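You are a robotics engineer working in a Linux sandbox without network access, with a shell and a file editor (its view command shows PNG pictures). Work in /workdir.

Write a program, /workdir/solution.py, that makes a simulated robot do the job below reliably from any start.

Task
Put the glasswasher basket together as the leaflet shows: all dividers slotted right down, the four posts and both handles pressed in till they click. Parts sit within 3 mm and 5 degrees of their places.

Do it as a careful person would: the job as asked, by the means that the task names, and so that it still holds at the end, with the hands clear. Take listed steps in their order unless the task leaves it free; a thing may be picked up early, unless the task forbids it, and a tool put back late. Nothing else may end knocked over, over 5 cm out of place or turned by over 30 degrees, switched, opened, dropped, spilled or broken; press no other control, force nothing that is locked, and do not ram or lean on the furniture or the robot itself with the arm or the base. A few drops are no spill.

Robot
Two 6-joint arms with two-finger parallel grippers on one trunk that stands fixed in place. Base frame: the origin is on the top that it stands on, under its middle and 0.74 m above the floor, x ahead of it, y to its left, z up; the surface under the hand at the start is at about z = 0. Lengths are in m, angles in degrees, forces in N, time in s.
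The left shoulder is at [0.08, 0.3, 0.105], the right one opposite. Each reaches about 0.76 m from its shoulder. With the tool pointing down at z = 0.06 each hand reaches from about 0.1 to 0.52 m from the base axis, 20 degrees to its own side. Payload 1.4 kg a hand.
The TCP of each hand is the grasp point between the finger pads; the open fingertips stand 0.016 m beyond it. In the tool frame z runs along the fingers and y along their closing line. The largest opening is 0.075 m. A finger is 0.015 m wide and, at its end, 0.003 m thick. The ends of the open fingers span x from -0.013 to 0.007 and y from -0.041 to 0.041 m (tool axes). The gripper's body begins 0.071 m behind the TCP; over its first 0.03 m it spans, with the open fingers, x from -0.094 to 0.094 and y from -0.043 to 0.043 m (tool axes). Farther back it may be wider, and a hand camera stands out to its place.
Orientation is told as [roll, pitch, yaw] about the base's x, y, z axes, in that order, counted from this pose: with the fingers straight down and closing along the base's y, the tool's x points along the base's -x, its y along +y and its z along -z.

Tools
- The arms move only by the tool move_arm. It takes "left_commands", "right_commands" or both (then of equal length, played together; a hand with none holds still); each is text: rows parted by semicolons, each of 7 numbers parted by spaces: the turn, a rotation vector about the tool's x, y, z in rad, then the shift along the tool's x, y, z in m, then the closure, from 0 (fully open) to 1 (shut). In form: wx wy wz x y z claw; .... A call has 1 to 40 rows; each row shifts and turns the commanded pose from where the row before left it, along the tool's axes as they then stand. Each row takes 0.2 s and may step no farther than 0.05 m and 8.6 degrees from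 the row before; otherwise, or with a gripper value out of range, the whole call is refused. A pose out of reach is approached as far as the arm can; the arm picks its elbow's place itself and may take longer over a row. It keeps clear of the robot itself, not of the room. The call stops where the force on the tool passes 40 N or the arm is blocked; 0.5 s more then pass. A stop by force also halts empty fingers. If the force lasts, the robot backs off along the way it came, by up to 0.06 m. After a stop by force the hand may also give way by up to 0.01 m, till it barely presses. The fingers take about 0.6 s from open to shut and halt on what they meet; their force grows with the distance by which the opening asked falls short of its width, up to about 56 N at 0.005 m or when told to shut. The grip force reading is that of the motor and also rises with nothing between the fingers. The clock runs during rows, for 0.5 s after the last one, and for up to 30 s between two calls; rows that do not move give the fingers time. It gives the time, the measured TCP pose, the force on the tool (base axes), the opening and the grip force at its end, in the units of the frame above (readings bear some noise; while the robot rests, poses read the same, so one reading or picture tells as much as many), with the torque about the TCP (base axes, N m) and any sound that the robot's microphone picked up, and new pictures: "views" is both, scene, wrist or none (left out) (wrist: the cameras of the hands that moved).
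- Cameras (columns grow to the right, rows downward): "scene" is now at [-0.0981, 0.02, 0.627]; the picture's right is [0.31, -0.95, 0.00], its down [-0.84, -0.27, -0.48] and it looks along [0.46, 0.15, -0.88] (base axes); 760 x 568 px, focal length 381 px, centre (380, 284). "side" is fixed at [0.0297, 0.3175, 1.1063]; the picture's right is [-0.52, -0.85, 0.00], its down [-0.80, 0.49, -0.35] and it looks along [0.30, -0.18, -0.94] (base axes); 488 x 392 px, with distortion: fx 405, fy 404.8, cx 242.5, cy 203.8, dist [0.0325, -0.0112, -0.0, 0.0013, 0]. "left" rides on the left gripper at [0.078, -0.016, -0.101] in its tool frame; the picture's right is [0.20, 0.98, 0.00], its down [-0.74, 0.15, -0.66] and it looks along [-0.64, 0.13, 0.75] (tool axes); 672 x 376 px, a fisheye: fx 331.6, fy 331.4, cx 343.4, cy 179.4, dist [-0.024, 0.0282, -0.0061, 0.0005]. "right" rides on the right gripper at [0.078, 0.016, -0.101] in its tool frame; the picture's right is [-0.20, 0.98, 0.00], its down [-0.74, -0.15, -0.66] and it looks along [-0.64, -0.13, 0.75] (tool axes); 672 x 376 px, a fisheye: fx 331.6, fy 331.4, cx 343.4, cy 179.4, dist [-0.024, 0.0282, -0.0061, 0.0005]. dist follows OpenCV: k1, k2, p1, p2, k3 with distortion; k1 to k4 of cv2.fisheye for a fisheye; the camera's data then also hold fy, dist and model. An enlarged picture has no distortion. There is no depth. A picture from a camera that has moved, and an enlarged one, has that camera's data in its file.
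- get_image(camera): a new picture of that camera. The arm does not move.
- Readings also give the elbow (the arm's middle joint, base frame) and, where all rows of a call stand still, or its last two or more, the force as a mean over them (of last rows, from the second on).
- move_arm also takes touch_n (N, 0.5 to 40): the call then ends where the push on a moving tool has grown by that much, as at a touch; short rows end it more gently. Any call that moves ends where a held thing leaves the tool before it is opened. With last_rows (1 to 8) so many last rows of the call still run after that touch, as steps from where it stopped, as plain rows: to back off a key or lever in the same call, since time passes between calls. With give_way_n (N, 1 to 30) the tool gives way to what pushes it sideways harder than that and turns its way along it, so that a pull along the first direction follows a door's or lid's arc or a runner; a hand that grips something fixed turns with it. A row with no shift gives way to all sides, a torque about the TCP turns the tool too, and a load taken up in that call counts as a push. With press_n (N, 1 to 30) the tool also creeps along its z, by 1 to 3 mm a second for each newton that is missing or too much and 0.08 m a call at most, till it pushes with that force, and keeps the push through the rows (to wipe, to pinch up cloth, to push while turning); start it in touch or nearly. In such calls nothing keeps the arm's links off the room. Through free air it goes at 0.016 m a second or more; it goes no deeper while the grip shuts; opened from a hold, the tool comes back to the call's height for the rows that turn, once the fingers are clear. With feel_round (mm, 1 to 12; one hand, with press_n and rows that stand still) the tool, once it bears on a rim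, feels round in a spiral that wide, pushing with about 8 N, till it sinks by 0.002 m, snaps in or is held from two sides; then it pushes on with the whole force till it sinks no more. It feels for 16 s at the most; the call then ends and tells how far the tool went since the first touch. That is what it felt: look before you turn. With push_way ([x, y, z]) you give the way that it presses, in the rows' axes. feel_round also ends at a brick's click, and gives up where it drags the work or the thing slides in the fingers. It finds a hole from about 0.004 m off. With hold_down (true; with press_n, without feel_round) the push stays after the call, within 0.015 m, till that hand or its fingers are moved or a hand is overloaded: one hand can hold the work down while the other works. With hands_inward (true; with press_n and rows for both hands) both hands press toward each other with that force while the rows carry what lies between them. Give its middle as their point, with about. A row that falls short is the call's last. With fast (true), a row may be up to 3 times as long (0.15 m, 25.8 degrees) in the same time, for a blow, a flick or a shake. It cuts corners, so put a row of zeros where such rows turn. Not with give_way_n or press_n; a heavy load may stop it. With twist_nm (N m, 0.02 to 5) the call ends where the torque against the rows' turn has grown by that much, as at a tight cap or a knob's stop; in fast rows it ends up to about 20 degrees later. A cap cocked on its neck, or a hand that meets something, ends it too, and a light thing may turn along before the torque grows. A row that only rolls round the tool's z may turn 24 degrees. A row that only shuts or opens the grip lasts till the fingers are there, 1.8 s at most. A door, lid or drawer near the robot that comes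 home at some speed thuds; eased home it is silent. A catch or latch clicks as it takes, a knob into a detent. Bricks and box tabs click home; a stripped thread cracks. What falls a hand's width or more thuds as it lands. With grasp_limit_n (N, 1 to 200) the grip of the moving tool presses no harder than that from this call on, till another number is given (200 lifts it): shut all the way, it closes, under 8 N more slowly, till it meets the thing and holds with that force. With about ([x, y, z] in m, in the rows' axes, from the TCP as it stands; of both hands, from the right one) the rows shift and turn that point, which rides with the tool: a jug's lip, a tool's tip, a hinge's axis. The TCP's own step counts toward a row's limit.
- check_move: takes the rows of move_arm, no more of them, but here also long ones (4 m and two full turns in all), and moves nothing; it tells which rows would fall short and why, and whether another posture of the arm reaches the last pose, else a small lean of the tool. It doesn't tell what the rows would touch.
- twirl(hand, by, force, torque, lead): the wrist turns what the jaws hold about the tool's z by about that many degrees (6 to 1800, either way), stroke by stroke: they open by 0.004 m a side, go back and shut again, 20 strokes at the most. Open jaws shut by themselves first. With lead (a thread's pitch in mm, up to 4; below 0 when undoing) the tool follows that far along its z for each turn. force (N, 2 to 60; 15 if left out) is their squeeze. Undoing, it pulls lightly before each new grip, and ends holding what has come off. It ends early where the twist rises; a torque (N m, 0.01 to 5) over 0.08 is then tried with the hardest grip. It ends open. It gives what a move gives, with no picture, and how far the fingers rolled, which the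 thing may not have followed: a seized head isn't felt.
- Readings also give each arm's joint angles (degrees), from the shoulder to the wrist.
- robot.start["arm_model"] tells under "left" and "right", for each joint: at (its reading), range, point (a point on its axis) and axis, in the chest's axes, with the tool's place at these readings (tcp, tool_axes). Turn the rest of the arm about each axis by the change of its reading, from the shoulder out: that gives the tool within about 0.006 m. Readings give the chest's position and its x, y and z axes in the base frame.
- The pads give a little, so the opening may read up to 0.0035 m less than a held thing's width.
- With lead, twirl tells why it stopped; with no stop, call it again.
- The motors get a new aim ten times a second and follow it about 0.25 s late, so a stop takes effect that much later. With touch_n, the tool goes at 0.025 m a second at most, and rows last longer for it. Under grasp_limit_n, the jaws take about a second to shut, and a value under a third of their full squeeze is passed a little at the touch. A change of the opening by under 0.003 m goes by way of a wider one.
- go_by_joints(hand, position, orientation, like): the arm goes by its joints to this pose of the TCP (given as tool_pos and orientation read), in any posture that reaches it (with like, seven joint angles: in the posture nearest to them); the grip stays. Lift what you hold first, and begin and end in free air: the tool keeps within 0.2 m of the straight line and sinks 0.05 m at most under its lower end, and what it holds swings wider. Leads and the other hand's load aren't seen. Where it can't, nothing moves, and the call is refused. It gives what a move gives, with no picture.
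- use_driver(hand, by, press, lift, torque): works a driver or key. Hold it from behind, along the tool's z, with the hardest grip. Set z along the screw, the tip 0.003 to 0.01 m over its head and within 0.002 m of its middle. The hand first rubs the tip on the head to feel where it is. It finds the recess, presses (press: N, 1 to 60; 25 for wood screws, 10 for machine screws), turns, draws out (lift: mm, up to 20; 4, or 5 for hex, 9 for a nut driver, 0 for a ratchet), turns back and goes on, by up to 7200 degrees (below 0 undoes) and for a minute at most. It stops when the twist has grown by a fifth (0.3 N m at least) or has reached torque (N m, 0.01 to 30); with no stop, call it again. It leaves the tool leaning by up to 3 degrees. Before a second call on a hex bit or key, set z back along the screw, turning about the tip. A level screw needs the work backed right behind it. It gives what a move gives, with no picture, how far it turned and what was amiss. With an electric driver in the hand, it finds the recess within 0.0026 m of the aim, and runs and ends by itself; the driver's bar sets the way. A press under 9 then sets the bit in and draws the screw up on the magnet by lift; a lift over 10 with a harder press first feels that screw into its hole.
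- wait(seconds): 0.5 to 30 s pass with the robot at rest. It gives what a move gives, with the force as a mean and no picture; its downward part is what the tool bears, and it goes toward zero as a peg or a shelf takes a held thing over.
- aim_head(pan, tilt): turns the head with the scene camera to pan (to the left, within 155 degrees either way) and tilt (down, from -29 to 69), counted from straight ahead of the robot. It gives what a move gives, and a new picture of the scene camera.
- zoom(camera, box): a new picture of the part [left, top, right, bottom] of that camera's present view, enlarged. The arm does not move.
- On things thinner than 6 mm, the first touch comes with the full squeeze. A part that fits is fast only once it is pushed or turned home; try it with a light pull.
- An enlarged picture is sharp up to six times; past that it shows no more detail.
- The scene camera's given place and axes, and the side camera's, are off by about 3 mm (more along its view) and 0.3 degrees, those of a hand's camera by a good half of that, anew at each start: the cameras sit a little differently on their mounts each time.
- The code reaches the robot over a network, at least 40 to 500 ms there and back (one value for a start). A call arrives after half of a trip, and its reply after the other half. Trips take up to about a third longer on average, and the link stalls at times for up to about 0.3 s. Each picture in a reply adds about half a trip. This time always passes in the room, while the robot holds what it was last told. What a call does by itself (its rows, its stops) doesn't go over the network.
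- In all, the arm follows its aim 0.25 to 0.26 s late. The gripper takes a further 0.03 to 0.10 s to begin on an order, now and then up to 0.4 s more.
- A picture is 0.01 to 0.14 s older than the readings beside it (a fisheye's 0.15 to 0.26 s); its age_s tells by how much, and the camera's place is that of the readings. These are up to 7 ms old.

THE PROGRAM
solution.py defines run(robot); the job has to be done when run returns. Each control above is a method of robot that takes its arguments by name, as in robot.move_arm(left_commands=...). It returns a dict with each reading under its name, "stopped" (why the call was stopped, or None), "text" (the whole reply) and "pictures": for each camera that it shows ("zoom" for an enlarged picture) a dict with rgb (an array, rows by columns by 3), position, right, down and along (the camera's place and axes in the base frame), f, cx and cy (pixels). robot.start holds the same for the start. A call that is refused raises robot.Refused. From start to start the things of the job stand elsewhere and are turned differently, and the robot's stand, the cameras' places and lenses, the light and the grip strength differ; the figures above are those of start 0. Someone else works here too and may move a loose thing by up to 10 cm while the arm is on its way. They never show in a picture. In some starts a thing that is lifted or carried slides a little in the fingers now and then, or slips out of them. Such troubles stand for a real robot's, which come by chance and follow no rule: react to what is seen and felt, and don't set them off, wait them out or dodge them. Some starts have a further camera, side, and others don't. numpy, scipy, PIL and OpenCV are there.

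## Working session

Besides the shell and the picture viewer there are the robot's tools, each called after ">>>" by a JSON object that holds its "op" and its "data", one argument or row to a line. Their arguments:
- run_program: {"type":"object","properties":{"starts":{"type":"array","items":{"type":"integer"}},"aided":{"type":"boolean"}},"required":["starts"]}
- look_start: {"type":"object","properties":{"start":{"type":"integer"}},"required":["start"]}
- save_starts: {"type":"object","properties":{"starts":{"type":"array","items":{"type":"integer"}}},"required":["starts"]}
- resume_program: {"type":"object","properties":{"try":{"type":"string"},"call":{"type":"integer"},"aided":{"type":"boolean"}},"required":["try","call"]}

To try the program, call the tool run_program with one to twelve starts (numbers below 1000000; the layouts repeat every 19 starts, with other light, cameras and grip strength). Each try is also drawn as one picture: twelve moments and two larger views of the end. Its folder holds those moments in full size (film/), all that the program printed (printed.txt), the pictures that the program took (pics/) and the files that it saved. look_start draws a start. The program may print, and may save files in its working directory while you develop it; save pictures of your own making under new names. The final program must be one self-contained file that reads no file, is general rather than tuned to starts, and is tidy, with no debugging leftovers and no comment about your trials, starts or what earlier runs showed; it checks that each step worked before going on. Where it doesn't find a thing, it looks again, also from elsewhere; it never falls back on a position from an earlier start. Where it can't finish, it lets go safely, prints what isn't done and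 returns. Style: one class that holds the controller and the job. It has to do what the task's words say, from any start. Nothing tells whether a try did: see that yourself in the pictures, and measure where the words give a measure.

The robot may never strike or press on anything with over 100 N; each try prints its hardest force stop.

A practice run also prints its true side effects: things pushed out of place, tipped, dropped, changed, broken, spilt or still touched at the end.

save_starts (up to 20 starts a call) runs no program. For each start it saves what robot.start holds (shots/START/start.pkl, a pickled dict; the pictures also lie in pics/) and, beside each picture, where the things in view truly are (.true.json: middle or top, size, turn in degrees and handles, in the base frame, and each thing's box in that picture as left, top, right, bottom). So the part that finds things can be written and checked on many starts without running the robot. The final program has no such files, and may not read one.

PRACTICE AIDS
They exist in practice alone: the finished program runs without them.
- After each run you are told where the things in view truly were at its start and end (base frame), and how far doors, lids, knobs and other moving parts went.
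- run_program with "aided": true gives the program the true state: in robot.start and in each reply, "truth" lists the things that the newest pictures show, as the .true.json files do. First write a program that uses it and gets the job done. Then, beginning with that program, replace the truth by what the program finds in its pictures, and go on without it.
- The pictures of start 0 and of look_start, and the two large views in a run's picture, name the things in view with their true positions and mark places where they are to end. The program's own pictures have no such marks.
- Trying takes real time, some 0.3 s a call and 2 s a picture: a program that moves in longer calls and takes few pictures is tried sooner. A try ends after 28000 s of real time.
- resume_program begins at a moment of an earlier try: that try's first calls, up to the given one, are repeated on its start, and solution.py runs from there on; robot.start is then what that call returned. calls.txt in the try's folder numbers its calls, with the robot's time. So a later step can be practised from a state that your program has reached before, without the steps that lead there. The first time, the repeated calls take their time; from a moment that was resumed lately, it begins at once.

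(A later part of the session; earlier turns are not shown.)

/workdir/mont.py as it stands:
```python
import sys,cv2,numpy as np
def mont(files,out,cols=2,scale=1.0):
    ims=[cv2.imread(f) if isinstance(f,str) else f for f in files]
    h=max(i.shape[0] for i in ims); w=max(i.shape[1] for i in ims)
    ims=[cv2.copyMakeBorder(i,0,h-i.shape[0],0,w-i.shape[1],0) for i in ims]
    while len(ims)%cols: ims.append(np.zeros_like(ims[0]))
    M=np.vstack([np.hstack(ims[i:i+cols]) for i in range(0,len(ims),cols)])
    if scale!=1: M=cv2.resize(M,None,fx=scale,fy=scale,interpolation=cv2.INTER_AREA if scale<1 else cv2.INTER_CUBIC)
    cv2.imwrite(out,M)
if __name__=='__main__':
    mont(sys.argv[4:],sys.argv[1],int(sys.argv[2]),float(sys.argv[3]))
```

```bash
cd /workdir; tail -qn1 runs/010_*/log.txt; cat > show.sh <<'E'
#!/bin/bash
# show.sh log from-pattern count : compact log
grep -v -E '^(route|park|locate_hand|plan_fetch|fetch)|route cpu' $1 | sed -E 's/ +/ /g; s/\[ /[/g; s/ \]/]/g; s/ cpu [0-9.]+//' | cut -c1-${W:-190}
E
chmod +x show.sh; ./show.sh runs/010_start3/log.txt | sed -n '66,84p'; echo ...; ./show.sh runs/010_start3/log.txt | grep -E '^ \*|^install|plan' | cut -c1-120 | grep -v press | head -70
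```

```text
cpu 17 real 798
cpu 6 real 260
cpu 18 real 880
 * press 0.006 0.0016
 #48 l t=93 n=2 p [304.4 -40.5 58.8] lag [1.52 0.99 -1.35] [-0.17 -0.35 -0.01] F [1.7, -5.1, 3.1] w 0.0029 q [55. 28. 84. 55. 103. 46.] 
 * press 0.0026 0.0023
 #49 l t=95 n=2 p [304.3 -40.6 56.1] lag [1.62 1.09 -3.65] [-0.06 -0.26 0.12] F [2.2, -4.7, 4.8] w 0.0029 q [55. 28. 84. 54. 103. 46.] 
 * press -0.0001 0.0041
release #49 left
 #50 l t=96 n=1 p [303.8 -40.9 56.2] lag [0.5 0.3 -0.1] [0. 0. 0.] F [1.9, -2.1, 1.1] w 0.0029 q [55. 28. 84. 54. 103. 46.] 
 #51 l t=98 n=0 p [303.6 -40.8 55.9] lag [0.7 0.2 0.2] [-0. -0. 0.1] F [0.1, -0.8, 0.3] w 0.0154 q [56. 28. 84. 54. 103. 46.] 
 #52 l t=100 n=4 p [304.2 -40.5 88.2] lag [0.1 -0.1 7.9] [-0.63 -0.42 0.11] F [-0.1, 0.7, -1.2] w 0.0154 q [55. 28. 77. 63. 103. 46.] 
 #53 l t=105 n=20 p [301.5 318.5 370.1] lag [-0.8 -0.74 1.44] [0.46 -0.49 -0.33] F [0.1, -1.7, 2.3] w 0.0154 q [-12. -44. 105. 43. 78. -2.] 
inspect #53 long divider [0. 42. 6.4]
 fit 23 basket q=0.87 seen [492] qs [0.87] turn [0.01 -0. 0.01] shift [-0.03 -0.12 0.07]
 fit 24 long divider q=0.98 seen [379] qs [0.98] turn [-0.83 0.26 -0.] shift [0.08 -0.4 0.21]
 * inspect long divider [-0.83 0.26 -0.] [0.08 -0.4 0.21] 0.9763
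install #54 long divider [0. -42. 6.4]
 fit 25 long divider q=0.65 seen [254 134 137] qs [0.87 0.44 0.45] turn [0.43 -0.22 -0.02] shift [-0.3 -0.3 -4.49]
 plan left (0,53,20) cost 4.1 [0. -15. 4.]
 #56 l t=110 n=14 p [363.7 334.5 98.] lag [-4.3 -1.02 -4.46] [0.3 1.55 -0.41] F [0.0, 1.1, 1.0] w 0.0278 q [-7. -0. 111. 51. 86. -9.] 
 fit 26 long divider q=0.66 seen [115 41 81] qs [0.91 0.34 0.46] turn [-1.35 0.99 -0.09] shift [0.61 -2.91 1.86]
...
install #19 long divider [0. 42. 6.4]
 plan left (15,53,20) cost 4.2 [0. -65. 4.]
 * align 0 [[-3.8, 0.5, -0.0], [-3.8, 0.6, -5.0]] 1.7223
 * align 1 [[-1.0, 2.0, 5.4], [-1.0, 0.4, 2.7]] 1.0851
 * align 2 [[0.2, 0.6, 4.2], [0.2, 0.5, 3.2]] 0.2109
 * entered 0.0571
 * inspect long divider [-0.83 0.26 -0.] [0.08 -0.4 0.21] 0.9763
install #54 long divider [0. -42. 6.4]
 plan left (0,53,20) cost 4.1 [0. -15. 4.]
 * align 0 [[-2.0, 0.9, 3.4], [-2.0, 0.7, 0.3]] 1.1732
 * align 1 [[0.4, -0.1, 2.7], [0.4, 0.2, 3.3]] 0.14
 * entered 0.0567
 * inspect long divider [-0.51 -0.76 0.08] [0.53 -0.5 0.77] 0.9486
install #86 cross divider [100.8 0. 6.4]
 plan right (0,53,20) cost 2.5 [-43. -22.5 4.]
 * align 0 [[-2.6, 0.9, 6.4], [-2.6, 1.8, 0.4]] 1.38
 * align 1 [[0.0, 0.4, 2.6], [0.0, 0.6, 2.1]] 0.1799
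 * entered 0.0574
 * inspect cross divider [0.95 -0.09 0.05] [0.33 0.04 0.52] 0.7764
install #120 cross divider [33.6 0. 6.4]
 plan right (0,53,20) cost 2.5 [-43. -67.5 4.]
 * align 0 [[-0.3, 1.6, 5.4], [-0.4, 2.8, -0.2]] 1.3207
 * align 1 [[-1.0, 0.5, 3.1], [-1.1, 1.4, 3.8]] 0.1738
 * align 2 [[0.2, -0.9, 1.6], [0.2, 0.2, 4.0]] 0.5574
 * entered 0.0576
 * inspect cross divider [0.93 -0.09 -0.] [0.39 0.08 0.48] 0.7429
install #155 cross divider [-33.6 0. 6.4]
 plan right (0,53,20) cost 2.5 [-43. 22.5 4.]
 * align 0 [[-0.1, 1.4, 2.4], [-0.2, 4.2, -1.4]] 0.981
 * align 1 [[0.9, -0.9, 3.5], [0.9, 0.9, 3.0]] 0.1276
 * entered 0.0571
 * inspect cross divider [1.09 -0.28 -0.01] [0.36 0.08 0.64] 0.7844
install #187 cross divider [-100.8 0. 6.4]
 plan right (0,53,20) cost 2.5 [-43. 67.5 4.]
 * align 0 [[0.5, 1.3, 3.5], [0.4, 3.0, -1.7]] 1.3927
 * align 1 [[-0.8, 1.1, 1.9], [-0.8, 2.4, 0.9]] 0.52
 * align 2 [[0.6, -2.1, 1.8], [0.6, -1.1, 4.3]] 0.5642
 * align 3 [[-0.6, -0.7, 2.0], [-0.6, -0.9, 3.3]] 0.3237
 * entered 0.0569
 * inspect cross divider [1.05 -0.05 0.02] [0.67 0.1 0.39] 0.7699
install #225 handle [176. 0. 56.]
 plan left (18,61,40) cost 4.3 [-85. 55. 6.]
 * align 0 [[-2.0, 0.1, 2.9], [-2.1, 1.8, 1.2]] 0.9633
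 * align 1 [[-0.2, -1.2, 4.7], [-0.2, -1.0, 4.1]] 0.5896
 * align 2 [[-0.7, 1.6, 1.5], [-0.7, 1.4, 1.6]] 0.2804
 * align 3 [[-0.9, 1.4, 5.0], [-0.9, 1.1, 4.8]] 0.1449
 * align 4 [[-0.4, 0.8, 2.6], [-0.4, 1.1, 2.7]] 0.0173
 * align 5 [[0.7, 0.2, 3.8], [0.7, 0.0, 4.4]] 0.3699
 * entered 0.0123
 * align 0 [[-1.3, -0.8, 9.0], [-1.3, -1.1, 9.2]] 0.0882
 * align 1 [[1.4, 0.8, 2.4], [1.4, 1.6, 2.3]] 0.1026
 * align 2 [[-2.0, -1.5, 2.1], [-2.0, -0.7, 1.1]] 0.6351
 * align 3 [[0.3, 0.1, 4.8], [0.3, -0.5, 5.4]] 0.318
 * entered 0.0139
 * align 0 [[-1.5, 0.2, 8.6], [-1.5, 0.2, 8.5]] 0.0589
 * align 1 [[-1.0, 0.6, 3.7], [-1.0, 0.8, 3.3]] 0.204
 * align 2 [[-0.3, 0.3, 1.8], [-0.3, 0.1, 2.3]] 0.2586
 * entered 0.0132
```

```bash
cd /workdir; ./show.sh runs/010_start1/log.txt | grep -E '^ \*|^install|plan|hand_over' | cut -c1-120 | head -100; ./show.sh runs/010_start17/log.txt | tail -22
```

```text
install #19 long divider [0. -42. 6.4]
 plan left (0,53,20) cost 2.5 [0. -15. 4.]
 * align 0 [[-3.6, -2.2, 5.8], [-3.7, 0.3, -3.7]] 1.7007
 * align 1 [[-0.5, 1.3, 5.0], [-0.5, 0.1, 6.4]] 0.3082
 * entered 0.0564
 * press 0.0129 0.0057
 * press 0.0075 0.0053
 * press 0.0028 0.0056
 * press 0.002 0.0097
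 * inspect long divider [0.91 -0.15 -0.07] [-0.52 0.11 1.29] 0.8397
install #52 long divider [0. 42. 6.4]
 plan left (15,53,20) cost 2.2 [0. -65. 4.]
 * align 0 [[-3.2, -0.8, 5.1], [-3.4, -0.4, -4.9]] 2.0223
 * align 1 [[0.5, 1.7, 3.1], [0.5, 0.8, 3.5]] 0.0853
 * align 2 [[-1.1, -0.7, 2.9], [-1.1, -1.5, 2.8]] 0.2215
 * align 3 [[-0.7, 0.0, 3.5], [-0.7, -0.8, 3.4]] 0.2573
 * entered 0.0552
 * press 0.0122 0.0019
 * press 0.0067 0.0015
 * press 0.0035 0.003
 * press 0.0015 0.0057
 * inspect long divider [0.77 0.03 -0.02] [-0.26 0. 0.59] 0.8182
install #93 cross divider [-100.8 0. 6.4]
 plan right (-18,53,40) cost 6.4 [-43. -67.5 4.]
 * align 0 [[-0.0, -1.1, -1.6], [-0.0, -2.1, -0.8]] 1.3424
 * align 1 [[-0.0, -0.6, 1.9], [-0.0, 0.3, 2.5]] 0.2035
 * entered 0.0573
 * press 0.0214 0.0084
 * press 0.0178 0.0098
 * press 0.0125 0.0094
 * press 0.0095 0.0114
 * inspect cross divider [0.66 0.21 -0.02] [-0.3 0.22 2.1] 0.6754
install #124 cross divider [-33.6 0. 6.4]
 plan right (0,53,30) cost 4.2 [-43. -22.5 4.]
 * align 0 [[-0.3, -1.6, 1.3], [-0.3, -3.7, -2.1]] 1.3524
 * align 1 [[-0.4, 0.9, 4.0], [-0.4, 1.0, 5.0]] 0.2448
 * entered 0.0557
 * press 0.0381 0.0278
 * press 0.0373 0.032
 * press 0.0363 0.0359
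 * press 0.0358 0.0404
 * inspect cross divider [-0.75 0.49 0.51] [0.22 0.09 12.35] 0.5882
install #158 cross divider [33.6 0. 6.4]
 plan right (0,53,20) cost 4.1 [-43. 67.5 4.]
 * align 0 [[-0.7, -1.0, 5.3], [-0.7, -1.3, 1.5]] 1.295
 * align 1 [[0.3, -0.8, 2.4], [0.3, -0.7, 3.2]] 0.1989
 * entered 0.0564
 * press 0.0306 0.0234
 * press 0.0303 0.0281
 * press 0.0299 0.0326
 * press 0.0292 0.0369
 * inspect cross divider [-1.16 -0.77 0.02] [-0.07 -1.18 5.41] 0.9712
install #190 cross divider [100.8 0. 6.4]
 plan right (0,53,20) cost 4.9 [-43. 22.5 4.]
 * align 0 [[3.3, -4.2, 3.5], [3.3, -5.8, 2.6]] 1.4404
 * align 1 [[1.3, -1.0, 4.3], [1.3, -1.0, 6.0]] 0.4
 * align 2 [[0.0, 1.1, 3.0], [0.0, 1.9, 3.3]] 0.116
 * align 3 [[-1.0, 0.4, -1.0], [-1.0, 0.8, 2.4]] 0.8208
 * entered 0.0634
 * align 0 [[2.1, -2.5, 5.7], [2.1, -3.0, 5.1]] 0.8822
 * align 1 [[2.2, -0.3, 4.2], [2.2, -0.9, 4.9]] 0.1723
 * align 2 [[0.8, -1.2, 2.1], [0.8, -1.8, 1.9]] 0.1387
 * align 3 [[-2.8, 0.7, 2.2], [-2.8, 1.3, 0.1]] 0.6303
 * align 4 [[-1.5, 2.6, 4.7], [-1.5, 2.7, 3.6]] 0.4443
 * align 5 [[-1.4, 1.1, 2.9], [-1.4, 1.3, 2.7]] 0.1136
 * entered 0.0602
 * press 0.0361 0.0047
 * press 0.0359 0.0094
 * press 0.0354 0.0138
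 * press 0.035 0.0184
 * inspect cross divider [1.6 9.17 0.47] [0.2 -0.41 27.58] 0.5806
install #252 handle [176. 0. 56.]
 plan left (27,61,60) cost 7.8 [-85. 55. 6.]
 plan left (-65,53,50) cost 9.3 [-43. 67.5 4.]
Traceback (most recent call last):
 File "solution.py", line 1261, in guarded
 try: f()
 ~^^
 File "solution.py", line 1185, in run
 self.install(kind, place)
 ~~~~~~~~~~~~^^^^^^^^^^^^^
 File "solution.py", line 1236, in f
 r = getattr(BasketAssembly, name)(s, *a, **k)
 File "solution.py", line 1164, in install
 arm = self.fetch(kind, place, pan)
 File "solution.py", line 1236, in f
 r = getattr(BasketAssembly, name)(s, *a, **k)
 File "solution.py", line 1064, in fetch
 self.travel(arm, raised(tool, .045))
 ~~~~~~~~~~~^^^^^^^^^^^^^^^^^^^^^^^^^
 File "solution.py", line 767, in travel
 raise RuntimeError('out of the ' + arm.side + " arm's reach")
RuntimeError: out of the left arm's reach

cpu 6 real 260
```

```bash
cd /workdir; wc -l src/*; ./show.sh runs/010_start1/log.txt | awk '/^install #124/,/^install #190/' | grep -E '^ #|^ \*|fit.*cross|hand' | sed -n '13,42p;58,90p'
```

```text
   69 src/a_geometry.py
  162 src/b_shapes.py
  228 src/c_vision.py
  137 src/d_arms.py
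  401 src/e_job.py
  192 src/f_steps.py
 1189 total
 #135 r t=257 n=1 p [283.3 -365.7 51.7] lag [-5.88 0.68 -4.35] [0.31 0.81 0.05] F [1.9, 1.3, 1.4] w 0.0277 q [-19. -23. 141. 35. 82. -16.] 
 #136 r t=258 n=1 p [281.2 -366.7 50.] lag [-5.1 1.46 -2.94] [0.31 0.77 0.32] F [0.9, -0.2, 1.2] w 0.0277 q [-20. -23. 141. 35. 82. -16.] 
 #137 r t=260 n=0 p [280.5 -365.5 49.7] lag [-4.4 0.26 -2.64] [0.13 0.47 -0.07] F [0.3, 0.3, 2.6] w 0.0028 q [-20. -22. 141. 36. 82. -16.] 
 #138 r t=262 n=7 p [274.8 -364.1 89.2] lag [1.3 -1.14 5.86] [-0.08 -0.92 -0.16] F [0.5, 0.1, -2.8] w 0.0028 q [-20. -24. 132. 47. 82. -17.] 
 #139 r t=269 n=26 p [301.1 14.7 149.2] lag [-0.5 2.76 -3.36] [-0.14 -0.36 -0.26] F [0.6, -1.2, 0.2] w 0.0028 q [58. 22. 73. 73. 116. 58.] 
 hand [-1.9 -1.01 -3.42] [-1.79 5.91 0.63]
 fit 61 cross divider q=0.66 seen [138] qs [0.66] turn [-0.05 -0.15 0.43] shift [-3.78 -1. 0.9]
 #142 r t=274 n=13 p [294. 19. 123.3] lag [-0.52 1.41 6.21] [0.92 -1.13 0.25] F [3.3, 2.6, 0.5] w 0.0028 q [59. 23. 78. 69. 116. 58.] 
 hand [-1.81 -0.94 -3.4] [-1.72 6.19 -0.06]
 fit 64 cross divider q=0.69 seen [130] qs [0.69] turn [0.02 -0.24 0.17] shift [-0.01 -0.54 -0.61]
 * align 0 [[-0.3, -1.6, 1.3], [-0.3, -3.7, -2.1]] 1.3524
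 #145 r t=279 n=10 p [293.2 21.3 127.8] lag [-0.11 0.56 5.1] [0.72 -0.98 0.18] F [1.8, 4.9, 0.4] w 0.0028 q [60. 21. 79. 68. 116. 58.] 
 hand [-1.83 -0.93 -3.4] [-2.18 6.22 0.59]
 fit 67 cross divider q=0.66 seen [132] qs [0.66] turn [0.04 0.01 -0.02] shift [-0.15 0.14 0.39]
 * align 1 [[-0.4, 0.9, 4.0], [-0.4, 1.0, 5.0]] 0.2448
 #148 r t=282 n=5 p [293.3 21. 113.] lag [-0.21 0.86 5.35] [0.9 -1.08 0.17] F [1.7, 4.0, 0.8] w 0.0028 q [60. 21. 82. 65. 116. 58.] 
 * entered 0.0557
 #149 r t=285 n=10 p [292.2 20.1 96.4] lag [0.89 1.76 -23.8] [-0.85 0.02 0.] F [0.0, 2.2, 12.1] w 0.0028 q [60. 19. 89. 58. 116. 58.] {'touch_n': 15} 
 #150 r t=286 n=2 p [292.8 19.8 95.3] lag [0.29 2.06 -27.7] [-1.2 0.22 -0.1] F [-1.1, 1.1, 15.1] w 0.0028 q [60. 19. 90. 57. 116. 57.] 
 * press 0.0381 0.0278
 #151 r t=288 n=2 p [292.5 20.1 94.5] lag [0.59 1.76 -31.9] [-1.37 0.42 -0.1] F [-0.7, 0.1, 15.0] w 0.0028 q [60. 19. 90. 56. 116. 57.] 
 * press 0.0373 0.032
 #152 r t=290 n=2 p [292.6 19.6 93.4] lag [0.49 2.26 -35.8] [-1.8 0.73 -0.25] F [-1.7, -0.5, 17.7] w 0.0028 q [60. 18. 91. 55. 116. 57.] 
 * press 0.0363 0.0359
 #153 r t=291 n=2 p [292.8 19.7 92.9] lag [0.29 2.16 -40.3] [-1.8 0.83 -0.15] F [-3.0, -0.3, 18.3] w 0.0028 q [60. 18. 92. 55. 116. 57.] 
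 * press 0.0358 0.0404
 #154 r t=293 n=4 p [293.4 18.7 94.] lag [-0.6 1. -1.1] [-0.34 0.11 -0.] F [-2.0, -2.9, 1.4] w 0.0028 q [60. 18. 92. 55. 116. 57.] 
 #155 r t=295 n=0 p [293.4 18.7 94.1] lag [-0.6 1. -1.2] [-0.34 0.11 -0.] F [-1.0, -2.9, -0.9] w 0.0166 q [60. 18. 92. 55. 116. 57.] 
 #156 r t=297 n=4 p [293.4 18.3 129.9] lag [-0.6 1.4 3.] [-0. -0.1 -0.] F [-1.4, -2.6, -1.7] w 0.0166 q [60. 18. 84. 63. 116. 57.] 
 #157 r t=302 n=19 p [298.5 -314.4 374.9] lag [-0.88 1.2 -0.52] [-0.25 -0.36 0.53] F [0.7, 0.5, 2.6] w 0.0166 q [-8. -45. 104. 43. 82. -5.] 
 #170 r t=321 n=6 p [281.3 -281.1 92.8] lag [1.3 0.29 5.44] [0.02 -0.85 -0.02] F [0.0, 0.4, -2.5] w 0.0029 q [6. -16. 125. 55. 94. 6.] 
 #171 r t=325 n=15 p [296.5 -52.4 152.4] lag [-1.06 1.79 -5.71] [-0.72 -0.3 -0.33] F [1.6, -0.4, 1.0] w 0.0029 q [48. 13. 83. 74. 106. 49.] 
 hand [-2.13 -1.56 -3.02] [-0.84 4.68 0.1]
 fit 75 cross divider q=0.80 seen [137] qs [0.8] turn [1.24 1.5 0.26] shift [0.99 0.03 -3.94]
 #174 r t=330 n=13 p [293.9 -46.9 125.6] lag [-0.2 0.3 2.27] [0.6 -1.34 0.02] F [2.0, 2.2, 1.1] w 0.0029 q [50. 13. 89. 68. 106. 49.] 
 hand [-2.09 -1.4 -3.] [-0.85 4.72 -0.26]
 fit 78 cross divider q=0.76 seen [143] qs [0.76] turn [-0.01 -0.31 -0.03] shift [0.18 -0.1 -0.04]
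 * align 0 [[-0.7, -1.0, 5.3], [-0.7, -1.3, 1.5]] 1.295
 #177 r t=335 n=10 p [293.6 -47.4 124.9] lag [0.04 1.12 2.63] [0.55 -1.36 0.06] F [3.0, 2.9, 1.1] w 0.0029 q [50. 11. 91. 66. 106. 49.] 
 hand [-2.08 -1.39 -3.02] [-0.76 4.83 0.19]
 fit 81 cross divider q=0.69 seen [111] qs [0.69] turn [-0.01 -0.12 -0.13] shift [-0.15 0.08 0.37]
 * align 1 [[0.3, -0.8, 2.4], [0.3, -0.7, 3.2]] 0.1989
 #180 r t=338 n=5 p [294. -47.3 112.5] lag [-0.36 1.02 2.25] [0.45 -1.26 0.13] F [2.1, 1.9, 0.9] w 0.0029 q [50. 11. 94. 63. 106. 49.] 
 * entered 0.0564
 #181 r t=341 n=10 p [293.4 -47.1 87.] lag [0.24 0.82 -18.63] [-0.65 -0.14 0.01] F [2.0, 2.7, 12.8] w 0.0029 q [50. 10. 101. 55. 106. 49.] {'touch_n': 15} 
 #182 r t=343 n=2 p [293.2 -47.3 86.7] lag [0.44 1.02 -23.33] [-1.11 0.18 0.03] F [0.9, 0.8, 13.6] w 0.0029 q [50. 10. 102. 55. 106. 49.] 
 * press 0.0306 0.0234
 #183 r t=344 n=2 p [293.4 -47.3 86.4] lag [0.24 1.02 -28.03] [-1.29 0.48 -0.05] F [1.4, 0.9, 17.8] w 0.0029 q [50. 10. 102. 54. 106. 49.] 
 * press 0.0303 0.0281
 #184 r t=346 n=2 p [293.4 -47.2 86.] lag [0.24 0.92 -32.63] [-1.56 0.79 -0.16] F [-0.2, -0.6, 19.3] w 0.0027 q [50. 9. 103. 53. 106. 49.] 
 * press 0.0299 0.0326
 #185 r t=348 n=2 p [293.9 -47.3 85.3] lag [-0.26 1.02 -36.93] [-1.84 0.99 -0.17] F [-0.6, -0.8, 20.7] w 0.0027 q [50. 9. 104. 53. 106. 49.] 
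 * press 0.0292 0.0369
 #186 r t=350 n=4 p [294.6 -48.2 86.5] lag [-0.7 0.9 -1.2] [-0.19 0.01 0.03] F [0.5, -0.3, 0.9] w 0.0027 q [49. 9. 104. 53. 106. 49.] 
 #187 r t=351 n=0 p [294.5 -48.1 86.6] lag [-0.6 0.8 -1.3] [-0.19 0.01 0.03] F [0.2, 0.0, -0.3] w 0.0158 q [49. 9. 104. 53. 106. 49.] 
 #188 r t=353 n=4 p [295.2 -49.2 121.3] lag [-1.3 1.9 4.] [0.36 -0.41 0.15] F [-1.0, -1.0, -2.3] w 0.0158 q [49. 9. 96. 62. 106. 49.] 
 #189 r t=358 n=17 p [298.7 -320. 376.2] lag [-2.47 2.17 0.25] [-0.49 -0.6 0.26] F [0.1, 0.4, 1.2] w 0.0158 q [-12. -44. 103. 44. 78. -5.] 
 fit 83 cross divider q=0.97 seen [208] qs [0.97] turn [-1.16 -0.77 0.02] shift [-0.07 -1.18 5.41]
 * inspect cross divider [-1.16 -0.77 0.02] [-0.07 -1.18 5.41] 0.9712
```

View /workdir/runs/010_start1/film.png

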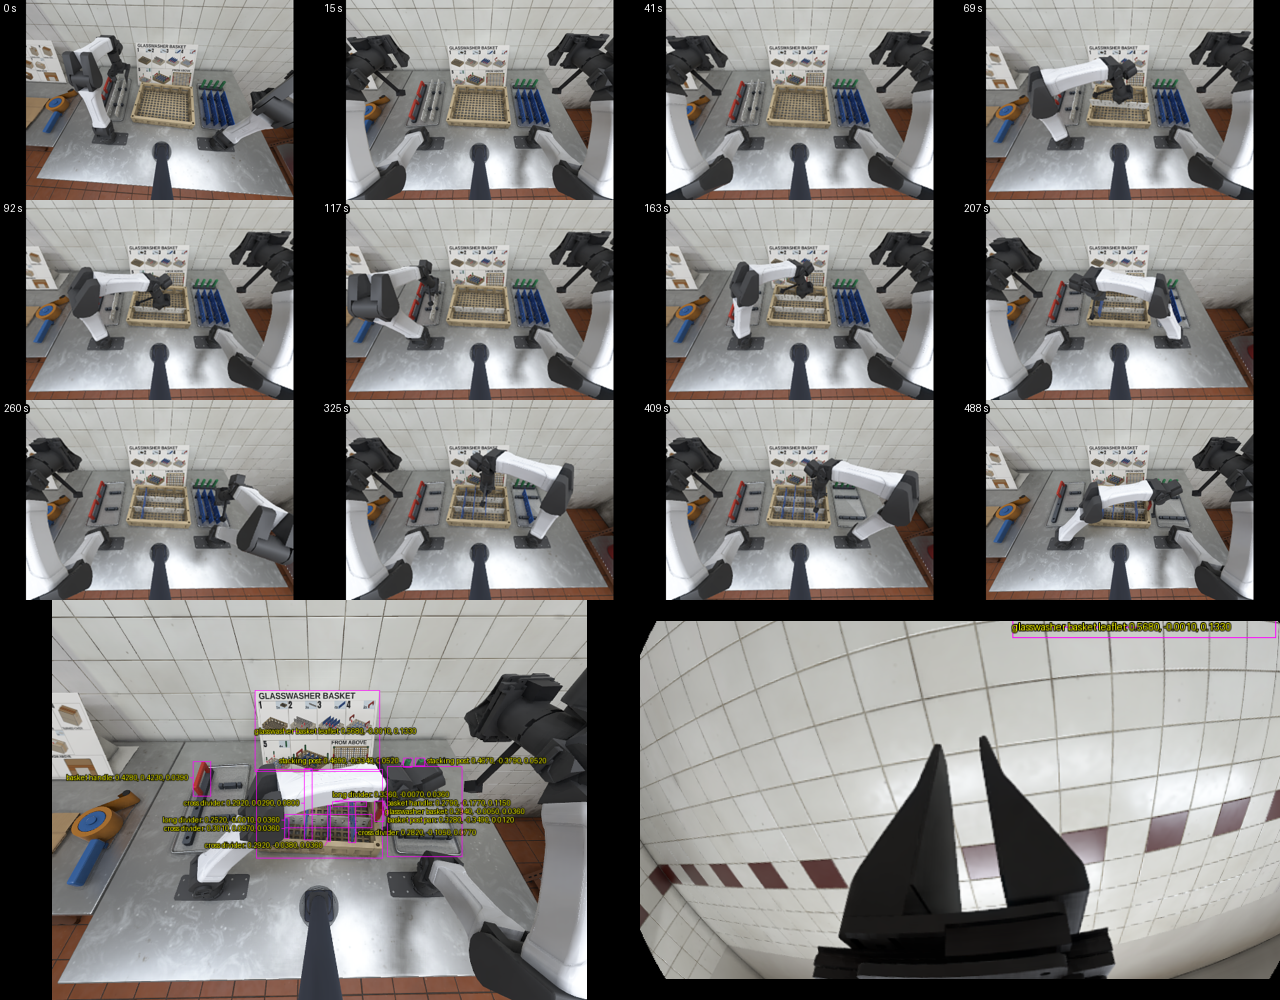

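```bash
cd /workdir; f=runs/010_start1/fits; python mont.py tmp/a.png 2 0.85 $f/067_0.jpg $f/067_1.jpg $f/069_0.jpg $f/057_0.jpg
```

```text
(no output)
```

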